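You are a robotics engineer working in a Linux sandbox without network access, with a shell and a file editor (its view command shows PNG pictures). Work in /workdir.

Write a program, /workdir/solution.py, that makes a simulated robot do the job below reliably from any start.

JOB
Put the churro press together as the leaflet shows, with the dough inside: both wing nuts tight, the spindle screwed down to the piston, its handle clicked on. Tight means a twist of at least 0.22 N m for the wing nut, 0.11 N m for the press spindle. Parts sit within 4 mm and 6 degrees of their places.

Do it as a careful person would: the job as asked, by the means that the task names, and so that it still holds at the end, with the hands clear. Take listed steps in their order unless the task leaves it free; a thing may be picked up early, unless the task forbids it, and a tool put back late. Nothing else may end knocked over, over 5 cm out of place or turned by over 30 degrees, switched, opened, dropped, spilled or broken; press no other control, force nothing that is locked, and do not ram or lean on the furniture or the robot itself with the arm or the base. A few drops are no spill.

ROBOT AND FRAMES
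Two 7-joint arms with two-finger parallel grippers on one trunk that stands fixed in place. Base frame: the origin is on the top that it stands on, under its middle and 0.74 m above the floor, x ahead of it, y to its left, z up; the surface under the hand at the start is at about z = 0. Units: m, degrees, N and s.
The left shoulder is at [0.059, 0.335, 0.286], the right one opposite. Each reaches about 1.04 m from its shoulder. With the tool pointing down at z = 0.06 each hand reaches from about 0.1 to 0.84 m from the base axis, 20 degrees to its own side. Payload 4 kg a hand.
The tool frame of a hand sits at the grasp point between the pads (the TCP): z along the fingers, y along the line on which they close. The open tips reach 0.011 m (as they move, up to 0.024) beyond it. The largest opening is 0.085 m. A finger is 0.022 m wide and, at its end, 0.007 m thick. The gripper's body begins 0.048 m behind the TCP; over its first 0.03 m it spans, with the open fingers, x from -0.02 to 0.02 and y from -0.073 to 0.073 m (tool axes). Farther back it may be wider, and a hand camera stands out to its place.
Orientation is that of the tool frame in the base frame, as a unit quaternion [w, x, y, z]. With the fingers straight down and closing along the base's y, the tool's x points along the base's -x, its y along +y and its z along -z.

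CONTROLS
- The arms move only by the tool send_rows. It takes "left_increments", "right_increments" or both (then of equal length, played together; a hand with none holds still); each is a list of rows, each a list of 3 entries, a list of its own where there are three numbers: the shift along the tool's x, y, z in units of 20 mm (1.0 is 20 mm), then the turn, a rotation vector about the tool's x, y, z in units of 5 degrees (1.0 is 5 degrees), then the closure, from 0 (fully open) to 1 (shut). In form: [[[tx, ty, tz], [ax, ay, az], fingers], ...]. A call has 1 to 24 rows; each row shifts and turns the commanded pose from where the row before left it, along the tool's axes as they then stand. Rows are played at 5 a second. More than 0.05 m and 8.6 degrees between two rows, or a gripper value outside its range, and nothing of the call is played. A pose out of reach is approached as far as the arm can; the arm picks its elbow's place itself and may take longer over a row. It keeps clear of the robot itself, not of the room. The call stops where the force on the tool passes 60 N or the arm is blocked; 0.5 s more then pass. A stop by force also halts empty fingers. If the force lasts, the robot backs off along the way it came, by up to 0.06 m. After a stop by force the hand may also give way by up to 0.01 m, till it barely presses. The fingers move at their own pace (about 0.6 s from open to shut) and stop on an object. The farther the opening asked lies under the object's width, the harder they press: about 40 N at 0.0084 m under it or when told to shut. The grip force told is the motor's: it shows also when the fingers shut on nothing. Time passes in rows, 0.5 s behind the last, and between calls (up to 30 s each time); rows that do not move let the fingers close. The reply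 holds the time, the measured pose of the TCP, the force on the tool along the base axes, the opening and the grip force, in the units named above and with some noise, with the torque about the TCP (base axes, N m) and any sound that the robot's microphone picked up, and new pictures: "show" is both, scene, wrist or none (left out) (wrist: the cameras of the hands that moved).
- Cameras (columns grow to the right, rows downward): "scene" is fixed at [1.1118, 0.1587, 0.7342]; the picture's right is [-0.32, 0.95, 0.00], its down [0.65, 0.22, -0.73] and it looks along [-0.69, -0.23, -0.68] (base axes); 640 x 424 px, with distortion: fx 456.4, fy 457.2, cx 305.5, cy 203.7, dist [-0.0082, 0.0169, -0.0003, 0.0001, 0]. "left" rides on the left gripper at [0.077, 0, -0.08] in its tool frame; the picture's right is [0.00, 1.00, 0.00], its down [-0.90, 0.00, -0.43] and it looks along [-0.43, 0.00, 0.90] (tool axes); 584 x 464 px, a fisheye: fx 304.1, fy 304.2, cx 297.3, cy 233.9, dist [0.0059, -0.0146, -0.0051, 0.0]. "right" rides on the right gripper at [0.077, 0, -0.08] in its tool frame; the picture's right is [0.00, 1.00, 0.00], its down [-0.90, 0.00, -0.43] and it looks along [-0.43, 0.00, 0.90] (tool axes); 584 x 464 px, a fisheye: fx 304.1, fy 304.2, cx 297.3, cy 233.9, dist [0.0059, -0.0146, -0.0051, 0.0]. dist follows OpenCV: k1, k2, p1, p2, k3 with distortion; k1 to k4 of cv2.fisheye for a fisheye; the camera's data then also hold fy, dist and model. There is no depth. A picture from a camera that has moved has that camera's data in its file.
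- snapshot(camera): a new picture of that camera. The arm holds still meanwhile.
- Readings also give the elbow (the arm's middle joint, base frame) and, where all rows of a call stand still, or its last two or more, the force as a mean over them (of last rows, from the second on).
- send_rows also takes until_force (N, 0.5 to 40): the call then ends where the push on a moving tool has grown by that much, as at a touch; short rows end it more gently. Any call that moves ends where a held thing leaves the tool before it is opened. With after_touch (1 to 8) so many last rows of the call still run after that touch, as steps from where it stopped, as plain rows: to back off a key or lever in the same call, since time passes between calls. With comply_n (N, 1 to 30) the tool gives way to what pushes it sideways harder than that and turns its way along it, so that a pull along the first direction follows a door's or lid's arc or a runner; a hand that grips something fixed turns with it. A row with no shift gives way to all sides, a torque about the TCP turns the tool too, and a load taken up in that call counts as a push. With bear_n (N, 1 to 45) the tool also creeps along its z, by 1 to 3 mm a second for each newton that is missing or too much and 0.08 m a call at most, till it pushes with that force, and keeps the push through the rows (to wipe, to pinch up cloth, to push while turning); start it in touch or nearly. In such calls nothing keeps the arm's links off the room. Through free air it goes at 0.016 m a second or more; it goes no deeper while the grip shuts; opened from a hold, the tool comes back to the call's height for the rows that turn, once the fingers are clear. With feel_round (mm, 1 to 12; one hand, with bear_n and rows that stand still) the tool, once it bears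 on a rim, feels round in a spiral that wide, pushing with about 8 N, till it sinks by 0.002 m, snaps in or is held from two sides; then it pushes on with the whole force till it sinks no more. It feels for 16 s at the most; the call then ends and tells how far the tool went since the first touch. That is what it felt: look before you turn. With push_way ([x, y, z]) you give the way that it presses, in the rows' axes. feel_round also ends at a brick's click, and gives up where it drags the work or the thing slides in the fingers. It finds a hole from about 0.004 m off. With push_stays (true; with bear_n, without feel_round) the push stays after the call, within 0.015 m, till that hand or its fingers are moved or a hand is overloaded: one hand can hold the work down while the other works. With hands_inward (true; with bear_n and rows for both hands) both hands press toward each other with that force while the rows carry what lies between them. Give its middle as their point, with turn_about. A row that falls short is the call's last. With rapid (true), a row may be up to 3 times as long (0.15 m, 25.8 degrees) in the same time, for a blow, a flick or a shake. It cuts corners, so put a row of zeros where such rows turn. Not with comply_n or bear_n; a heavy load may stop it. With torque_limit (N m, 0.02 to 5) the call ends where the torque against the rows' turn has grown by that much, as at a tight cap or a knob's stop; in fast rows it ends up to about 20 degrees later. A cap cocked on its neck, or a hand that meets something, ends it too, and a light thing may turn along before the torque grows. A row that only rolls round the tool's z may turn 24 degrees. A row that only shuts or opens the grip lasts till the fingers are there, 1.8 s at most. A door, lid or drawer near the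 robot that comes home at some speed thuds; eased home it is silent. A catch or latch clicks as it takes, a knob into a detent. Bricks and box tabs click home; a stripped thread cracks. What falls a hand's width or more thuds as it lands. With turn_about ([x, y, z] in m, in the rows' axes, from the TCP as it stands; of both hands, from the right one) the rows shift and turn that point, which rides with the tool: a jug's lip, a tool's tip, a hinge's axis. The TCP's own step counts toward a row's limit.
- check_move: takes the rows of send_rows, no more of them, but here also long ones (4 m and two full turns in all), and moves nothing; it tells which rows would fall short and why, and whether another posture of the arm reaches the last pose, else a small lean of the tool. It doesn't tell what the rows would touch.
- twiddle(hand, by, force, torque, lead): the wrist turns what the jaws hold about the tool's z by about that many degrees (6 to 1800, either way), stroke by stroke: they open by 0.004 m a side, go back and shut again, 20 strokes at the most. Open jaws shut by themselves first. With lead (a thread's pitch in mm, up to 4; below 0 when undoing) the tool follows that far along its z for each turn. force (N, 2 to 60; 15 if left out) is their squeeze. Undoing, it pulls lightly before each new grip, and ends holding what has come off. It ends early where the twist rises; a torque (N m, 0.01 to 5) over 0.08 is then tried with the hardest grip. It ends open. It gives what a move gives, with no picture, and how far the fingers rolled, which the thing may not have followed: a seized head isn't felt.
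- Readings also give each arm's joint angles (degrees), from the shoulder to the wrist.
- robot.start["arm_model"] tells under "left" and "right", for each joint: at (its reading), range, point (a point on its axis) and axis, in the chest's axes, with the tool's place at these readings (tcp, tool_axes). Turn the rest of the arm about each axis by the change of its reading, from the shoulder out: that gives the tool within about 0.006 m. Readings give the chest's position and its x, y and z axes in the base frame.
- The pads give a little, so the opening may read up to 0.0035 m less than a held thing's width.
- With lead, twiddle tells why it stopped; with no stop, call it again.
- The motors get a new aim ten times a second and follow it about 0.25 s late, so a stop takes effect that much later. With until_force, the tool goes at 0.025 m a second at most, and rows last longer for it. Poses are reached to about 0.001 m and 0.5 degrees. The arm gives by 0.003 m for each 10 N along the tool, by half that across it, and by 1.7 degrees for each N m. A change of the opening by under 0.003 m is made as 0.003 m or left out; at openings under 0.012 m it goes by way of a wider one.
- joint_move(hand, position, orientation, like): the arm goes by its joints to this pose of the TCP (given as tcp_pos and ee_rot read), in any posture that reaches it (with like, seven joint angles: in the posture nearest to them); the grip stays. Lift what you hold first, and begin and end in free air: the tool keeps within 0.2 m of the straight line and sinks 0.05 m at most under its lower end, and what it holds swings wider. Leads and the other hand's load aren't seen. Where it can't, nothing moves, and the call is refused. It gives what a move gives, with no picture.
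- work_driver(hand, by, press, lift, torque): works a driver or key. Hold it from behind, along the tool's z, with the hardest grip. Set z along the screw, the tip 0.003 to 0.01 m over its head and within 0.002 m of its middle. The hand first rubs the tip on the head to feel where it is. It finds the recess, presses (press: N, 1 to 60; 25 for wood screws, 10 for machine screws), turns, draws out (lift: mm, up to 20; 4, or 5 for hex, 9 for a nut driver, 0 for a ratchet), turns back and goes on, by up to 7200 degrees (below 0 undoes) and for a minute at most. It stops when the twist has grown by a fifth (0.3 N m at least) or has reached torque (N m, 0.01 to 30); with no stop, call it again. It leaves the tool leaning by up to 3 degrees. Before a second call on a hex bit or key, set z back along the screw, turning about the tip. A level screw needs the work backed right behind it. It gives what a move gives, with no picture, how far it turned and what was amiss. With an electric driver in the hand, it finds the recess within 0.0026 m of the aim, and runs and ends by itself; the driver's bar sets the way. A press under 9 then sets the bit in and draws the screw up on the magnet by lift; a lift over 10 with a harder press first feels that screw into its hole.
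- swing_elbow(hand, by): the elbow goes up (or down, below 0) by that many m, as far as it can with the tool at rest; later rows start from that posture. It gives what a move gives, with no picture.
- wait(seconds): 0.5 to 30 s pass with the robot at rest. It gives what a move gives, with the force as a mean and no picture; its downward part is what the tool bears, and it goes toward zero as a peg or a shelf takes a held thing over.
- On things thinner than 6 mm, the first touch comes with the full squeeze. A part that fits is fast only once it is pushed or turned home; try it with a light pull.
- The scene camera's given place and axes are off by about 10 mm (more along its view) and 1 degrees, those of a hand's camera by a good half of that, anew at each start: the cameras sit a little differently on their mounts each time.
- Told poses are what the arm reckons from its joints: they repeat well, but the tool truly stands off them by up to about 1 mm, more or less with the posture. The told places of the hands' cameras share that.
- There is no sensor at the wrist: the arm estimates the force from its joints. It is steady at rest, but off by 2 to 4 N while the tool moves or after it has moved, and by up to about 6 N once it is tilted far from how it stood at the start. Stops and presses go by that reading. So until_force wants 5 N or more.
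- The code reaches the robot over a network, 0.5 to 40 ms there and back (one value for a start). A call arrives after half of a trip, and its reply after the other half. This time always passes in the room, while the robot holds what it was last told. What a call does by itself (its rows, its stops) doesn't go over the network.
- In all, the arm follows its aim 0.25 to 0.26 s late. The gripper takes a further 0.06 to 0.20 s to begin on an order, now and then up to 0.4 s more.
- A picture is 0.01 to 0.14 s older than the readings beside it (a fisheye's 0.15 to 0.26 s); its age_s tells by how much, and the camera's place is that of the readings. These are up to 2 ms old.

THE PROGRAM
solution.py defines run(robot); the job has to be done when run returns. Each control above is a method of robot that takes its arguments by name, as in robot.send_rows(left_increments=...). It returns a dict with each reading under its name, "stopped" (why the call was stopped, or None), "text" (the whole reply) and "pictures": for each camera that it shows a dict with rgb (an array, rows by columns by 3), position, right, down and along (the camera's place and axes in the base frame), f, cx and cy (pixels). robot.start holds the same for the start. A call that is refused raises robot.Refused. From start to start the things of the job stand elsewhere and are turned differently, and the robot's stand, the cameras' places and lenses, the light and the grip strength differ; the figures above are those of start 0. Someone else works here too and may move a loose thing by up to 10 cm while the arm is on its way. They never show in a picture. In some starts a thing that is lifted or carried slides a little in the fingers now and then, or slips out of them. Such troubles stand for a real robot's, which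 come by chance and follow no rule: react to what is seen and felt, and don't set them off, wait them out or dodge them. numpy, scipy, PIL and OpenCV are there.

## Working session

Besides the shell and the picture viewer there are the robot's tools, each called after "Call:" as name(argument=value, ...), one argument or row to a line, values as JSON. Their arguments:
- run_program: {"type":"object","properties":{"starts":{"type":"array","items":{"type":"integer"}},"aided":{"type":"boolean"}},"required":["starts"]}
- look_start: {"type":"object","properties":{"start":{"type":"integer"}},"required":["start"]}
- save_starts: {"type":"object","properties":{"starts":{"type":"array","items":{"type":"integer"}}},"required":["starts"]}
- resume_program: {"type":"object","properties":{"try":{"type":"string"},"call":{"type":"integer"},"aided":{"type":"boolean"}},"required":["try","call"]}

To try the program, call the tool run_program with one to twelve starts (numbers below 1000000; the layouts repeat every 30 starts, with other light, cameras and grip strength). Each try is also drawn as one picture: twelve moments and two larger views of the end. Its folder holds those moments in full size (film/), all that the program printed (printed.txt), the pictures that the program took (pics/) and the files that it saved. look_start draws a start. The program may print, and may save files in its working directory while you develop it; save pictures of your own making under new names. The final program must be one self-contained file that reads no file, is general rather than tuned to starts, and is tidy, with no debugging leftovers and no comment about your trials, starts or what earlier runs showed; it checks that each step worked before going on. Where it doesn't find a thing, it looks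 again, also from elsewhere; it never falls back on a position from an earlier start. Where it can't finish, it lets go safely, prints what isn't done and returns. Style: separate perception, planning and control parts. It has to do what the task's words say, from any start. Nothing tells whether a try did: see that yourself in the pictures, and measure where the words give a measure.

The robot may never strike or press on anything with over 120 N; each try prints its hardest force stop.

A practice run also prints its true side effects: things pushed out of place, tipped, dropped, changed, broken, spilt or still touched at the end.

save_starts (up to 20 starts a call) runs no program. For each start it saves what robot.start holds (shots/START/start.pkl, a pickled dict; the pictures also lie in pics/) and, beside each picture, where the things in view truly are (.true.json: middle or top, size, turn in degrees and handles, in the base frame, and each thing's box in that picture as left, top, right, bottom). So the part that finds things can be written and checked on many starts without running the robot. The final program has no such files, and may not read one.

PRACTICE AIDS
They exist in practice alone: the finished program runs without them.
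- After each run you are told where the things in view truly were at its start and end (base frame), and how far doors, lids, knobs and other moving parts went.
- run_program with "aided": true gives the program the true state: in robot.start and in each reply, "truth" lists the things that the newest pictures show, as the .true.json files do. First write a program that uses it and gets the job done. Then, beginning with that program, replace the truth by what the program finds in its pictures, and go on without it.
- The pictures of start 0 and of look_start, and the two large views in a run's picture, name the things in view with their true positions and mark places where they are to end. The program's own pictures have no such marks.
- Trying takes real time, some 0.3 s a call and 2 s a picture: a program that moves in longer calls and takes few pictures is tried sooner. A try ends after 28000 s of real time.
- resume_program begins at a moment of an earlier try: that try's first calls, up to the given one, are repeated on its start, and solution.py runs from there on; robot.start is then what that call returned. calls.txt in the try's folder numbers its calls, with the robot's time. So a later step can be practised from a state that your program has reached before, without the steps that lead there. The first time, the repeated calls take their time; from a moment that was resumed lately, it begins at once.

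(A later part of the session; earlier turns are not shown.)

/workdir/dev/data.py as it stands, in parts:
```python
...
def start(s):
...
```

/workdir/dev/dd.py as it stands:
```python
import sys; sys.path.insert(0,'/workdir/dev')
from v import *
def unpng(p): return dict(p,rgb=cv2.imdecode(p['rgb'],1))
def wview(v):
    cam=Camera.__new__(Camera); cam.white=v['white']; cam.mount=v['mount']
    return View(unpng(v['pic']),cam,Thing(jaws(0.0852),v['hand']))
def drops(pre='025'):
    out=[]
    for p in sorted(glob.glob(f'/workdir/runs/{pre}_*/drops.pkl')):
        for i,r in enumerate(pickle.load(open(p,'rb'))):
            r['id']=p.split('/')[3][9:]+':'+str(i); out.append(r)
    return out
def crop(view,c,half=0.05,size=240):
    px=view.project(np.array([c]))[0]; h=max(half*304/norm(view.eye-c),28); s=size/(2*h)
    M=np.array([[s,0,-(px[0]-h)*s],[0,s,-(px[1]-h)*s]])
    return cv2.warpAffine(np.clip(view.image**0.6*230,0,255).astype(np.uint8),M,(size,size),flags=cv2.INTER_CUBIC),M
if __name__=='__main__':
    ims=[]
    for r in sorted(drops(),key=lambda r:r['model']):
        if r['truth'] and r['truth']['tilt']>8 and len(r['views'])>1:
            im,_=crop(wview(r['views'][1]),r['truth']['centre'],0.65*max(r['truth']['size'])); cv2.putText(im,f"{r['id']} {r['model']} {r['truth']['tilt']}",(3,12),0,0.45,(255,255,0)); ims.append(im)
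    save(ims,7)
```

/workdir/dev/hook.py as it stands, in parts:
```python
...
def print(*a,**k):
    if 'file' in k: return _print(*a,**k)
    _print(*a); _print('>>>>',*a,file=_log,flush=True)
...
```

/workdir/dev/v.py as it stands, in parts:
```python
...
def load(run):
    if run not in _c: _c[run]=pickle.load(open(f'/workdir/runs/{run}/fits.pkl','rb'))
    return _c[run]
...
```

```bash
cd /workdir; cat dev/x5.py; cut -c1-330 runs/029_start48/printed.txt | head -30; grep -n ">>>>" runs/028_start48/log.txt | cut -c1-300 | head -20; cat dev/x4.py | head -80
```

```text
def _run0(robot):
    link=Link(robot); st=robot.start
    def arm(side):
        a=Arm.__new__(Arm); a.link=link; a.side=side; a.reach=Reach(np.array([0.059,0.335*(1 if side=='left' else -1),0.286])); a.aim=a.pose; a.gap=0.054; a.load=None; return a
    R,L=arm('right'),arm('left'); part=PARTS[7]
    _w(st['left_joint angles'],st['left_elbow'],st['left_tcp_pos'],st['right_tcp_pos'])
    def chk(a,tool):
        hi=at_height(tool,0.37)
        poses=straight(a.aim,at_height(a.aim,0.37),0.5)+straight(at_height(a.aim,0.37),hi,0.1,spin=a.reach.roll(hi)-a.reach.roll(a.aim)+wrap(a.reach.bearing(hi)-a.reach.bearing(a.aim)),turn_pace=30)+straight(hi,tool,0.08)
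        r=robot.check_move(**a.rows(poses)); return len(poses),r
    for a in (R,L):
      for lean in (0,16,-16,30):
        for yaw in range(0,360,45):
            tool=shift(0.143,0.228,0.004)@turn('z',yaw)@holding(part,lean)
            if abs(a.reach.roll(tool))>150: continue
            n,r=chk(a,tool); _w(a.side,lean,yaw,'str %.0f roll %.0f'%(1e3*norm(a.reach.to_wrist(tool)),a.reach.roll(tool)),n,r['text'][:330].replace('\n',' '))
    _w(r.keys())
75:>>>> nozzle: done
117:>>>> barrel: done
157:>>>> dough: done
194:>>>> piston: done
245:>>>> crossbar: done
339:>>>> first wing nut: done
452:>>>> second wing nut: done
455:>>>> spindle: the right hand fell short by 102 mm and 0 degrees
461:>>>> spindle: the right hand fell short by 108 mm and 0 degrees
467:>>>> spindle: the right hand fell short by 106 mm and 0 degrees
473:>>>> spindle: the right hand fell short by 106 mm and 0 degrees
479:>>>> spindle: the right hand fell short by 107 mm and 0 degrees
483:>>>> Giving up: the spindle could not be fitted. Not done: spindle, handle


for _p in PARTS: object.__setattr__(_p,'guide','stand')
def _run0(robot):
    job=Job(robot); job.get_ready(); job.use('left'); job.use('right'); out=[]
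    def png(p): return dict(p,rgb=cv2.imencode('.png',p['rgb'])[1])
    def T(p,z,x):
        z=np.array(z,float)/norm(z); x=np.array(x,float); x-=z*(x@z); x/=norm(x); return frame(p,np.stack([x,np.cross(z,x),z],1))
    todo=[PARTS[i] for i in ((8,5,0),(7,4,3))[int(robot.start['pictures']['scene']['rgb'].sum())%2 if 0 else 0]]+[PARTS[i] for i in (7,4,3)]
    for part in todo:
        try: job.take(part)
        except Setback: job.recover(part); job.take(part)
        A=job.arm; B=job.arms['left' if A.side=='right' else 'right']; s=1 if A.side=='left' else -1; c=np.array([0.45,0,0.45])
        job.travel(job.parking_pose(A)); job.see_load(A.look())
        for za,xa,zb,xb,d in (((0,-s,0),(0,0,1),(0,s,0),(1,0,0),0.09),((0,-s,-1),(0,-s,1),(0,s,-1),(0,-s,-1),0.085),((0,-s,-1),(1,0,0),(0,s,-1),(0,-s,-1),0.085)):
            A.go_by_joints(T(c,za,xa)@shift(z=-0.03),(0,20,0,100,-70,80,0)); B.go_by_joints(T(c,zb,xb)@shift(z=-d),(0,20,0,100,-70,80,0))
            v=B.look(); out.append(dict(model=_NM[part.model],pose=A.held[0].pose,other=(A.pose,A.reading('finger_gap')),pic=png(v.picture),hand=v.hand.pose,mount=v.camera.mount,white=v.camera.white,J=(A.reading('joint angles'),B.reading('joint angles'))))
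            _w('RES',part.name,A.reading('joint angles'),B.reading('joint angles'))
            B.go_by_joints(job.parking_pose(B),PARK_POSTURE)
        A.go_by_joints(job.parking_pose(A),PARK_POSTURE); job.put_back(part); A.let_go(open_gap(part)); A.rise(0.06)
        pickle.dump(out,open('held.pkl','wb'))
```

```bash
cd /workdir; cat dev/t7.py dev/data.py dev/v.py dev/fast.py; ls runs/028_start37/pics | head; python - <<'E'
import pickle,glob
s=pickle.load(open(sorted(glob.glob('shots/*/start.pkl'))[0],'rb'))
print(s['arm_model']['left'])
E
```

```text
from P import *; import data
# plans for all layouts from the truth
for s in range(30):
    d,T=data.start(s); b=Bench(); t0=time.time()
    th=lambda t:Thing(MODELS[t['name']],shift(*t['centre'][:2],t['foot_top_z'][0])@turn('z',t['yaw']))
    b.stand=th([t for t in T if t['name']=='stand'][0]); b.loose=[th(t) for t in T if t['name'] in MODELS and t['name']!='stand']
    R={h:Reach(np.array(d['arm_model'][h]['point'][1])+d['chest position']) for h in SIDES}; o=f'{s:2d}'; last='right'
    for p in PARTS:
        c=[x for t in b.loose if t.model is p.model for x in plans(p,t,b,R)]
        if not c: o+=f' {p.name[:3]}:NONE' if any(t.model is p.model for t in b.loose) else ' -'; b.fitted[p]=shift(p.x*MM,0,p.seat*MM); continue
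        x=min(c,key=lambda x:x.cost+2*(x.side!=last)); last=x.side; b.loose.remove(x.thing); b.fitted[p]=shift(p.x*MM,0,p.seat*MM)
        o+=f' {p.name[:3]}:{x.side[0].upper()}{x.lean:<3d}{x.cost:4.1f}'
        if p.pitch or p.model is HANDLE:
            pl=(b.seat(p,p.release+(17 if p.model is HANDLE else 0))@holding(p,0))[:3,3]; o+='(%s)'%','.join('%.0f'%(1e3*norm(R[h].to_wrist(R[h].pointing_down(pl)))) for h in SIDES)
    print(o,round(time.time()-t0,1))
import pickle,json,glob,numpy as np
NAMES={'churro press stand':'stand','star nozzle':'nozzle','press barrel':'barrel','churro dough plug':'dough','press piston':'piston','press crossbar':'crossbar','wing nut':'nut','press spindle':'spindle','press handle':'handle','churro press tray':'tray','leaflet':'leaflet'}
def start(s):
    d=pickle.load(open(f'/workdir/shots/{s}/start.pkl','rb')); T={}
    for c in ('scene','left','right'):
        t=json.load(open(glob.glob(f'/workdir/shots/{s}/pics/*{c}.true.json')[0])); T[c]=t['things'] if isinstance(t,dict) else t
    allt={}
    for c in T:
        for t in T[c]: allt[(t['name'],tuple(t['centre']))]=t
    return d,[dict(t,name=NAMES[t['name']]) for t in allt.values()]
"""usage: v.py run n[:model] ...   shows pictures n of a run with the last (or best) fit drawn"""
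import sys,pickle; sys.path.insert(0,'/workdir/dev')
from P import *
MODELS=dict(stand=STAND,nozzle=NOZZLE,barrel=BARREL,dough=DOUGH,piston=PISTON,crossbar=CROSSBAR,nut=NUT,spindle=SPINDLE,handle=HANDLE)
_c={}
def load(run):
    if run not in _c: _c[run]=pickle.load(open(f'/workdir/runs/{run}/fits.pkl','rb'))
    return _c[run]
def mkview(run,f):
    d=load(run); p=dict(d['pics'][f['n']]); p['rgb']=cv2.imdecode(p['rgb'],1)
    cam=Camera.__new__(Camera); cam.white=f['white']; cam.mount=f['mount']
    return View(p,cam,Thing(jaws(f['gap']),f['hand']) if f['hand'] is not None else None)
def others(f): return [Thing(MODELS[m],p) for m,p in f['others'] if m in MODELS]
def draw(view,things,oth=(),scale=3,pad=40,size=480,plain=False):
    pts=np.vstack([view.project(carry(t.pose,surface(t.model))) for t in things]); c=(pts.min(0)+pts.max(0))/2; h=max((pts.max(0)-pts.min(0)).max()/2+pad/2,50)
    s=size/(2*h); M=np.array([[s,0,-(c[0]-h)*s],[0,s,-(c[1]-h)*s]])
    im=np.clip(view.image**0.6*230,0,255).astype(np.uint8); im=cv2.warpAffine(im,M,(size,size),flags=cv2.INTER_CUBIC)
    if not plain:
      for t in things:
        tr=trace(t,view,oth)
        if len(tr.points)==0: continue
        px=view.project(carry(t.pose,tr.points)); ok=(np.abs(tr.misses(t.pose))<1.1)*(tr.weights>0.2)
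        for p,o in zip(px,ok): cv2.circle(im,tuple(np.rint(M[:,:2]@p+M[:,2]).astype(int).tolist()),1,(0,255,0) if o else (255,0,0),-1)
    return im
def save(ims,cols=3):
    while len(ims)%cols: ims.append(0*ims[0])
    cv2.imwrite('/workdir/pics/t.png',np.vstack([np.hstack(ims[i:i+cols]) for i in range(0,len(ims),cols)])[...,::-1])
if __name__=='__main__':
    ims=[]
    for a in sys.argv[1:]:
        if 'start' in a: run=a; continue
        n,m=(a.split(':')+[None])[:2]
        fs=[f for f in load(run)['fits'] if f['n']==int(n) and (m is None or f['model']==m)]; f=max(fs,key=lambda f:f['worth'])
        im=draw(mkview(run,f),[Thing(MODELS[f['model']],f['pose'])],others(f)); cv2.putText(im,f"{run[4:]} {n} {f['model']} {f['worth']:.2f}",(4,14),0,0.5,(255,255,0)); ims.append(im)
    save(ims)


# ---- fast mode: no screwing, no click ----
for _p in PARTS:
    if _p.pitch: object.__setattr__(_p,'seat',_p.release)
    if _p.model is HANDLE:
        for _k in ('entry','release','seat'): object.__setattr__(_p,_k,getattr(_p,_k)+10.3)
def _screw(self,part): self.arm.let_go(open_gap(part))
Job.screw=_screw
Job.click=lambda self,part:None
000_left.json
000_left.png
000_right.json
000_right.png
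000_scene.json
000_scene.png
007_scene.json
007_scene.png
010_left.json
010_left.png
{'at': [-8.64, 12.32, -37.07, 84.43, 7.41, 85.7, 151.67], 'range': [[-175.0, 175.0], [-126.0, 126.0], [-175.0, 175.0], [2.0, 145.0], [-175.0, 175.0], [-117.0, 117.0], [-175.0, 175.0]], 'point': [[0.06, 0.33, -0.1283], [0.0592, 0.3353, 0.0], [0.1026, 0.3484, 0.2056], [0.144, 0.3495, 0.4119], [0.324, 0.2452, 0.3972], [0.4169, 0.1949, 0.3893], [0.4169, 0.1948, 0.2219]], 'axis': [[0.0, 0.0, -1.0], [-0.1503, 0.9886, 0.0], [0.2109, 0.0321, 0.977], [0.4623, 0.8774, -0.1286], [0.8777, -0.4734, -0.0745], [0.4747, 0.8801, 0.0], [0.0005, -0.0002, -1.0]], 'slides': [False, False, False, False, False, False, False], 'tcp': [0.417, 0.1947, 0.0798], 'tool_axes': [[-1.0, 0.0002, -0.0005], [0.0002, 1.0, -0.0002], [0.0005, -0.0002, -1.0]]}
```

```bash
cd /workdir; cut -c1-420 runs/029_start48/log.txt | head -40
```

```text
[-38.9, -5.1, 1.9, 90.6, 0.0, 94.5, 0.2] [0.028, 0.311, 0.7051] [0.2702, 0.5097, 0.4201] [0.4154, 0.1182, 0.256]
right 0 0 str 577 roll 98 13 right hand would fall short: row 12, 13 (row 12: the arm would meet the other arm; short by 0.036 m and 0.0 degrees; another posture of the arm reaches the last pose)
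right 0 45 str 577 roll 143 14 right hand would fall short: row 12, 13, 14 (row 12: the arm would meet the other arm; short by 0.028 m and 0.0 degrees; another posture of the arm reaches the last pose)
right 0 135 str 577 roll -127 8 every row is in reach
right 0 180 str 577 roll -82 8 every row is in reach
right 0 225 str 577 roll -37 8 right hand would fall short: row 6, 7, 8 (row 6: the arm would meet the other arm; short by 0.028 m and 0.0 degrees; another posture of the arm reaches the last pose)
right 0 270 str 577 roll 8 10 right hand would fall short: row 9, 10 (row 9: the arm would meet the other arm; short by 0.048 m and 0.0 degrees; no clear posture reaches the last pose from here; it does with the tool turned by [0.0, 15.0, 0.0] degrees about the base axes)
right 0 315 str 577 roll 53 11 right hand would fall short: row 7, 9, 10, 11 (row 7: the arm would meet the other arm; short by 0.007 m and 4.0 degrees; no clear posture reaches the last pose from here; it does with the tool turned by [11.0, 11.0, 0.0] degrees about the base axes)
right 16 0 str 596 roll 107 13 every row is in reach
right 16 45 str 651 roll 148 15 right hand would fall short: row 11, 12, 13, 14, 15 (row 11: joint 6 at its end (1 is at the shoulder); short by 0.022 m and 20.0 degrees; another posture of the arm reaches the last pose)
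right 16 135 str 634 roll -133 8 right hand would fall short: row 4, 5, 6, 7, 8 (row 4: the arm would meet the other arm; short by 0.064 m and 4.0 degrees; no clear posture reaches the last pose from here; it does with the tool turned by [0.0, 15.0, -3.0] degrees about the base axes)
right 16 180 str 570 roll -91 8 right hand would fall short: row 4, 6, 7, 8 (row 4: the arm would meet the other arm; short by 0.034 m and 5.0 degrees; another posture of the arm reaches the last pose)
right 16 225 str 506 roll -43 9 every row is in reach
right 16 270 str 486 roll 10 10 every row is in reach
right 16 315 str 527 roll 62 12 every row is in reach
right -16 0 str 570 roll 89 13 right hand would fall short: row 8, 9, 10, 11, 12, 13 (row 8: the arm would meet the other arm; short by 0.025 m and 18.0 degrees; another posture of the arm reaches the last pose)
right -16 45 str 506 roll 137 15 every row is in reach
right -16 135 str 527 roll -118 8 every row is in reach
right -16 180 str 596 roll -73 8 every row is in reach
right -16 225 str 651 roll -32 9 right hand would fall short: row 5, 6, 7, 8, 9 (row 5: joint 6 at its end (1 is at the shoulder); short by 0.058 m and 18.0 degrees; another posture of the arm reaches the last pose)
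right -16 270 str 666 roll 7 10 right hand would fall short: row 5, 6, 7, 8, 9, 10 (row 5: joint 6 at its end (1 is at the shoulder); short by 0.041 m and 18.0 degrees; no clear posture reaches the last pose from here; it does with the tool turned by [0.0, 14.0, -4.0] degrees about the base axes)
right -16 315 str 634 roll 47 12 right hand would fall short: row 6, 7, 8, 9, 10, 11, 12 (row 6: joint 6 at its end (1 is at the shoulder); short by 0.029 m and 18.0 degrees; no clear posture reaches the last pose from here; it does with the tool turned by [21.0, 21.0, 0.0] degrees about the base axes)
right 30 0 str 619 roll 114 14 every row is in reach
right 30 135 str 684 roll -138 9 right hand would fall short: row 4, 5, 6, 7, 8, 9 (row 4: the arm would meet the other arm; short by 0.026 m and 3.0 degrees; no clear posture reaches the last pose from here; it does with the tool turned by [18.0, -18.0, 15.0] degrees about the base axes)
right 30 180 str 572 roll -98 9 right hand would fall short: row 5, 6, 7, 8, 9 (row 5: the arm would meet the other arm; short by 0.061 m and 11.0 degrees; no clear posture reaches the last pose from here; it does with the tool turned by [13.0, 0.0, 8.0] degrees about the base axes)
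right 30 225 str 450 roll -49 9 every row is in reach
right 30 270 str 409 roll 12 11 every row is in reach
right 30 315 str 492 roll 69 12 every row is in reach
left 0 0 str 167 roll -128 13 left hand would fall short: row 12, 13 (row 12: joint 4 at its end (1 is at the shoulder); short by 0.031 m and 0.0 degrees; no clear posture reaches the last pose from here; it does with the tool turned by [0.0, 30.0, 0.0] degrees about the base axes)
left 0 45 str 167 roll -83 11 left hand would fall short: row 10, 11 (row 10: joint 4 at its end (1 is at the shoulder); short by 0.031 m and 0.0 degrees; no clear posture reaches the last pose from here; it does with the tool turned by [0.0, 30.0, 0.0] degrees about the base axes)
left 0 90 str 167 roll -38 10 left hand would fall short: row 9, 10 (row 9: joint 4 at its end (1 is at the shoulder); short by 0.028 m and 0.0 degrees; no clear posture reaches the last pose from here; it does with the tool turned by [0.0, 30.0, 0.0] degrees about the base axes)
left 0 135 str 167 roll 7 9 left hand would fall short: row 8, 9 (row 8: joint 4 at its end (1 is at the shoulder); short by 0.026 m and 0.0 degrees; no clear posture reaches the last pose from here; it does with the tool turned by [0.0, 30.0, 0.0] degrees about the base axes)
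left 0 180 str 167 roll 52 9 left hand would fall short: row 8, 9 (row 8: joint 4 at its end (1 is at the shoulder); short by 0.026 m and 0.0 degrees; no clear posture reaches the last pose from here; it does with the tool turned by [30.0, 0.0, 0.0] degrees about the base axes)
left 0 225 str 167 roll 97 9 left hand would fall short: row 8, 9 (row 8: joint 4 at its end (1 is at the shoulder); short by 0.031 m and 0.0 degrees; no clear posture reaches the last pose from here; it does with the tool turned by [21.0, 21.0, 0.0] degrees about the base axes)
left 0 270 str 167 roll 142 9 left hand would fall short: row 8, 9 (row 8: the arm would meet the robot's body; short by 0.048 m and 0.0 degrees; no clear posture reaches the last pose from here; it does with the tool turned by [0.0, 30.0, 0.0] degrees about the base axes)
left 16 0 str 223 roll -149 13 left hand would fall short: row 13 (row 13: joint 4 at its end (1 is at the shoulder); short by 0.045 m and 0.0 degrees; no clear posture reaches the last pose from here; it does with the tool turned by [-10.0, 11.0, 3.0] degrees about the base axes)
left 16 45 str 177 roll -119 12 left hand would fall short: row 11, 12 (row 11: joint 4 at its end (1 is at the shoulder); short by 0.031 m and 0.0 degrees; no clear posture reaches the last pose from here; it does with the tool turned by [0.0, 15.0, -3.0] degrees about the base axes)
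left 16 90 str 121 roll -80 10 left hand would fall short: row 9, 10 (row 9: joint 4 at its end (1 is at the shoulder); short by 0.063 m and 0.0 degrees; no clear posture reaches the last pose from here; it does with the tool turned by [0.0, 29.0, -8.0] degrees about the base axes)
left 16 135 str 98 roll 21 9 left hand would fall short: row 7, 8, 9 (row 7: joint 4 at its end (1 is at the shoulder); short by 0.012 m and 0.0 degrees; no clear posture reaches the last pose from here)
left 16 180 str 138 roll 94 9 left hand would fall short: row 8, 9 (row 8: joint 4 at its end (1 is at the shoulder); short by 0.058 m and 0.0 degrees; no clear posture reaches the last pose from here; it does with the tool turned by [29.0, 0.0, 8.0] degrees about the base axes)
```

View /workdir/runs/028_start37/pics/007_scene.png

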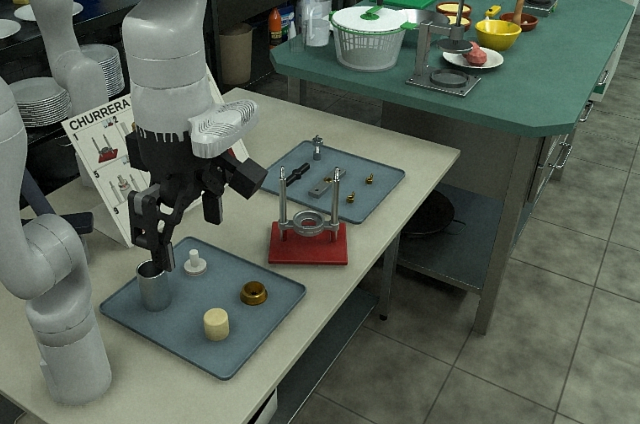

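```bash
cd /workdir; head -14 runs/028_start37/log.txt | cut -c1-260; head -12 runs/028_start37/calls.txt | cut -c1-200; ls runs/028_start37/pics | head -30 | tr '\n' ' '; cat runs/028_start37/pics/007_scene.json | head -c 900; echo; head -7 runs/028_start31/log.txt | cut -c1-200
```

```text
1 t1 L _run_code.get_ready.play 3  p[438.1, 140.8, 369.6] y-0 J7 143 J3 -37 e0.69 F[-0.6, -1.0, -0.8] T-0.13 g85.2/0.1  
2 t9 L _run_code.get_ready.go_by_joints joint_move  p[269.7, 509.4, 420.1] y-140 J7 0 J3 6 e0.70 F[0.4, -1.4, -1.9] T-0.28 g85.2/0.1  
3 t10 R _run_code.get_ready.play 2  p[414.6, -198.2, 370.2] y0 J7 151 J3 -42 e0.70 F[-0.4, 0.5, -1.1] T0.05 g85.2/0.1  
4 t18 R _run_code.get_ready.go_by_joints joint_move  p[270.2, -509.9, 419.9] y141 J7 1 J3 0 e0.71 F[1.5, -1.0, -0.5] T0.11 g85.2/0.1  
5 snapshot scene 
6 t24 L travel.follow.play 23  p[496.2, -64.5, 263.8] y98 J7 25 J3 -41 e0.58 F[0.6, -2.2, -0.7] T0.11 g85.2/0.1  
7 snapshot left look_down.look
      fit use.calibrate stand q0.84 at[525.5, -54.2, -6.6] h165.7 tilt0.4 moved[1.5, -5.1, -6.6] 
      fit use.calibrate stand q0.86 at[525.8, -54.0, -7.8] h165.2 tilt0.7 moved[-12.9, 3.6, -7.8] 
8 t27 L travel.follow.play 14  p[526.3, -53.2, 263.5] y20 J7 101 J3 -55 e0.55 F[0.1, -1.0, 1.1] T-0.03 g85.2/0.2  
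9 snapshot left look_down.look
      fit use.calibrate stand q0.89 at[524.3, -64.4, -7.4] h165.6 tilt0.5 moved[-4.3, 1.3, -7.4] 
      fit use.calibrate stand q0.31 at[511.1, -60.5, 6.3] h75.4 tilt0.3 moved[2.4, -3.3, 6.3] 
10 t33 L travel.follow.play 24  p[524.7, -64.2, 263.5] y179 J7 -48 J3 -25 e0.58 F[-0.7, -0.9, -0.4] T-0.15 g85.2/0.1  
1 1.2 s send_rows
2 9.0 s joint_move
3 9.9 s send_rows
4 18.2 s joint_move
5 18.2 s snapshot
6 23.5 s send_rows
7 23.5 s snapshot
8 27.4 s send_rows
9 27.4 s snapshot
10 33.2 s send_rows
11 33.2 s snapshot
12 37.2 s send_rows
000_left.json 000_left.png 000_right.json 000_right.png 000_scene.json 000_scene.png 007_scene.json 007_scene.png 010_left.json 010_left.png 012_left.json 012_left.png 015_left.json 015_left.png 017_left.json 017_left.png 020_left.json 020_left.png 024_left.json 024_left.png 026_left.json 026_left.png 031_left.json 031_left.png 039_left.json 039_left.png 042_left.json 042_left.png 044_left.json 044_left.png {"position": [0.2772, -1.0144, 0.7978], "right": [0.9758, -0.2184, 0.0], "down": [-0.1256, -0.5613, -0.818], "along": [0.1787, 0.7983, -0.5752], "f": 581.7, "cx": 305.5, "cy": 203.7, "fy": 582.7, "dist": [-0.0082, 0.0169, -0.0003, 0.0001, 0], "model": "radial", "age_s": 0.045}
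1 t1 L _run_code.get_ready.play 1  p[422.9, 179.4, 369.7] y-0 J7 136 J3 -70 e0.68 F[1.6, 2.9, 0.8] T-0.02 g85.1/0.0  
2 t9 L _run_code.get_ready.go_by_joints joint_move  p[269.7, 510.0, 419.5] y-140 J7 1 J3 -0 e0.70 F[1.9, 0.3, 1.4] T-0.11 g85.1/0.0  
3 t10 R _run_code.get_ready.play 2  p[486.1, -242.9, 370.4] y0 J7 145 J3 -66 e0.66 F[0.1, -0.6, 1.3] T0.0 g85.1/0.0  
4 t18 R _run_code.get_ready.go_by_joints joint_move  p[270.3, -510.2, 420.2] y140 J7 2 J3 -4 e0.70 F[1.2, 0.9, 1.2] T-0.28 g85.1/0.1  
5 snapshot scene 
6 t23 L travel.follow.play 23  p[526.8, -33.8, 263.5] y102 J7 26 J3 -38 e0.58 F[1.3, 0.3, 1.3] T-0.01 g85.1/0.1  
7 snapshot left look_down.look
```

```bash
cd /workdir; grep -B2 "slipped out" runs/0*/log.txt | grep "left the tool" | cut -c1-150 | sed 's/J7.*//' ; python - <<'E'
import pickle,glob,numpy as np
P=[]
for s in range(30):
    d=pickle.load(open(f'shots/{s}/start.pkl','rb')); P.append(np.round(d['pictures']['scene']['position'],2).tolist())
print(P)
import sys; sys.path.insert(0,'dev')
from dd import *
D=drops(); print(D[0].keys())
for r in sorted(D,key=lambda r:r['model']):
    t=r['truth']
    if t and (t['tilt']>8 or t['foot_top_z'][0]>0.008): print(r['id'],r['model'],t['tilt'],np.round(t['centre'],3),round(t['foot_top_z'][0],3), (r['at']*1e3).round() if 'at' in r else '')
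print(len(D),sum(r['truth'] is None for r in D))
E
```

```text
runs/021_start3/log.txt-678 t945 L screw.roll_by.play 5 torque_limit=0.35 p[554.5, 29.6, 257.9] y133 
runs/021_start3/log.txt-697 t969 L screw.roll_by.play 6 torque_limit=0.35 p[549.5, 29.0, 257.6] y145 
runs/022_start2/log.txt-29 t63 L move.follow.play 7  p[475.0, -29.2, 159.7] y180 
runs/022_start25/log.txt-107 t162 L travel.follow.play 15  p[632.7, 152.8, 133.4] y-137 
runs/023_start18/log.txt-25 t58 R travel.follow.play 20  p[526.7, 19.6, 262.6] y-133 
runs/028_start33/log.txt-26 t57 R travel.follow.play 15  p[598.2, -172.2, 150.0] y-165 
runs/028_start37/log.txt-25 t59 L travel.follow.play 14  p[490.1, -84.4, 262.7] y114 
runs/028_start45/log.txt-26 t58 R travel.follow.play 14  p[599.5, -171.1, 170.2] y-165 
runs/028_start45/log.txt-392 t680 L travel.follow.play 16  p[462.8, 228.0, 174.4] y91 
runs/028_start56/log.txt-209 t335 L travel.follow.play 20  p[699.6, 104.0, 175.9] y-135 
[[1.11, 0.16, 0.73], [1.13, 0.28, 0.64], [1.18, 0.17, 0.59], [0.84, 0.54, 0.81], [1.09, 0.16, 0.75], [0.97, 0.38, 0.75], [1.1, -0.01, 0.77], [1.51, 0.03, 0.8], [1.48, -0.09, 0.82], [1.16, 0.05, 0.72], [0.51, -1.05, 0.82], [1.37, 0.1, 0.99], [0.98, 0.01, 0.87], [1.44, 0.11, 0.9], [1.3, 0.05, 1.06], [0.91, 0.44, 0.83], [1.08, 0.05, 0.79], [1.07, 0.28, 0.71], [0.95, -0.07, 0.86], [1.17, 0.09, 0.68], [0.89, -0.64, 0.71], [1.15, 0.14, 0.68], [1.22, 0.03, 1.09], [0.46, -0.76, 0.62], [1.1, 0.19, 0.74], [1.18, 0.21, 0.59], [0.99, 0.16, 0.8], [1.11, 0.11, 0.73], [1.08, 0.04, 0.77], [0.82, -0.47, 0.84]]
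dict_keys(['model', 'first', 'before', 'after', 'truth', 'at', 'origin', 'views', 'all', 'bench', 'trays', 'id'])
1:1 barrel 0 [ 0.511 -0.048  0.111] 0.067 [510. -47. 179.]
20:1 barrel 0 [ 0.603 -0.081  0.111] 0.067 [601. -81. 177.]
24:1 barrel 90 [ 0.355 -0.139  0.031] -0.001 [ 274. -123.  310.]
28:1 barrel 90 [0.372 0.173 0.028] -0.006 [510. -39. 312.]
29:1 barrel 21 [0.524 0.019 0.112] 0.057 [525.  26. 311.]
3:1 barrel 167 [0.632 0.165 0.053] 0.002 [542.  35. 302.]
20:4 crossbar 13 [0.493 0.096 0.027] 0.004 [601. -75. 258.]
24:4 crossbar 172 [0.451 0.094 0.017] 0.0 [481. -24. 256.]
26:4 crossbar 87 [0.432 0.113 0.028] 0.009 [447. -26. 256.]
3:4 crossbar 90 [0.388 0.03  0.015] 0.0 [540.  36. 256.]
1:2 dough 90 [ 0.401 -0.232  0.026] -0.005 [ 390. -172.  280.]
20:2 dough 90 [ 0.643 -0.363  0.026] 0.0 [ 599. -385.  282.]
26:2 dough 90 [ 0.321 -0.068  0.022] -0.003 [ 379. -126.  282.]
29:2 dough 180 [ 0.661 -0.07   0.023] 0.0 [524.  26. 280.]
3:2 dough 90 [0.385 0.048 0.022] -0.007 [540.  35. 280.]
26:8 handle 5 [ 0.441 -0.033  0.219] 0.205 [441. -34. 290.]
3:8 handle 16 [ 0.463 -0.042  0.021] -0.001 [540.  34. 299.]
1:0 nozzle 0 [ 0.512 -0.048  0.073] 0.063 [512. -47. 262.]
20:0 nozzle 0 [ 0.602 -0.08   0.073] 0.063 [601. -80. 263.]
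26:0 nozzle 0 [ 0.441 -0.034  0.073] 0.063 [440. -33. 120.]
28:0 nozzle 150 [ 0.617 -0.023  0.019] -0.007 [507. -40. 263.]
3:0 nozzle 0 [0.541 0.035 0.073] 0.063 [543.  36. 146.]
8:0 nozzle 0 [0.464 0.073 0.073] 0.063 [464.  72. 253.]
1:5 nut 128 [0.718 0.155 0.012] -0.001 [732. 134. 220.]
1:6 nut 0 [ 0.477 -0.005  0.209] 0.199 [477.  -4. 248.]
20:5 nut 128 [0.671 0.091 0.012] -0.001 [628.  15. 260.]
24:5 nut 0 [0.521 0.014 0.209] 0.199 [521.  14. 248.]
24:6 nut 90 [ 0.627 -0.079  0.008] -0.006 [491. -21. 260.]
26:6 nut 0 [ 0.404 -0.074  0.209] 0.199 [403. -73. 258.]
28:6 nut 90 [ 0.467 -0.045  0.023] 0.009 [473. -82. 257.]
29:6 nut 128 [0.64  0.17  0.012] -0.001 [616. 181. 257.]
3:6 nut 90 [0.597 0.26  0.012] -0.002 [598. 234. 256.]
8:4 nut 0 [0.463 0.159 0.025] 0.015 [475. 141. 257.]
20:3 piston 112 [ 0.336 -0.039  0.017] -0.013 [601. -81. 283.]
24:3 piston 29 [ 0.348 -0.038  0.031] -0.003 [409. -36. 284.]
28:3 piston 112 [ 0.149 -0.378  0.017] -0.022 [406. -60. 284.]
29:3 piston 22 [0.525 0.027 0.089] 0.056 [527.  26. 284.]
1:7 spindle 26 [ 0.511 -0.05   0.114] 0.073 [511. -47. 297.]
24:7 spindle 9 [ 0.481 -0.024  0.051] 0.012 [481. -23. 286.]
26:7 spindle 78 [ 0.515 -0.232  0.013] -0.01 [440. -34. 300.]
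28:7 spindle 22 [ 0.514 -0.041  0.05 ] 0.009 [511. -38. 298.]
29:7 spindle 24 [0.525 0.008 0.11 ] 0.07 [525.  24. 296.]
3:7 spindle 105 [0.415 0.358 0.024] -0.003 [454. 354. 260.]
8:6 spindle 99 [ 0.554 -0.009  0.018] -0.005 [463.  72. 298.]
69 0
```

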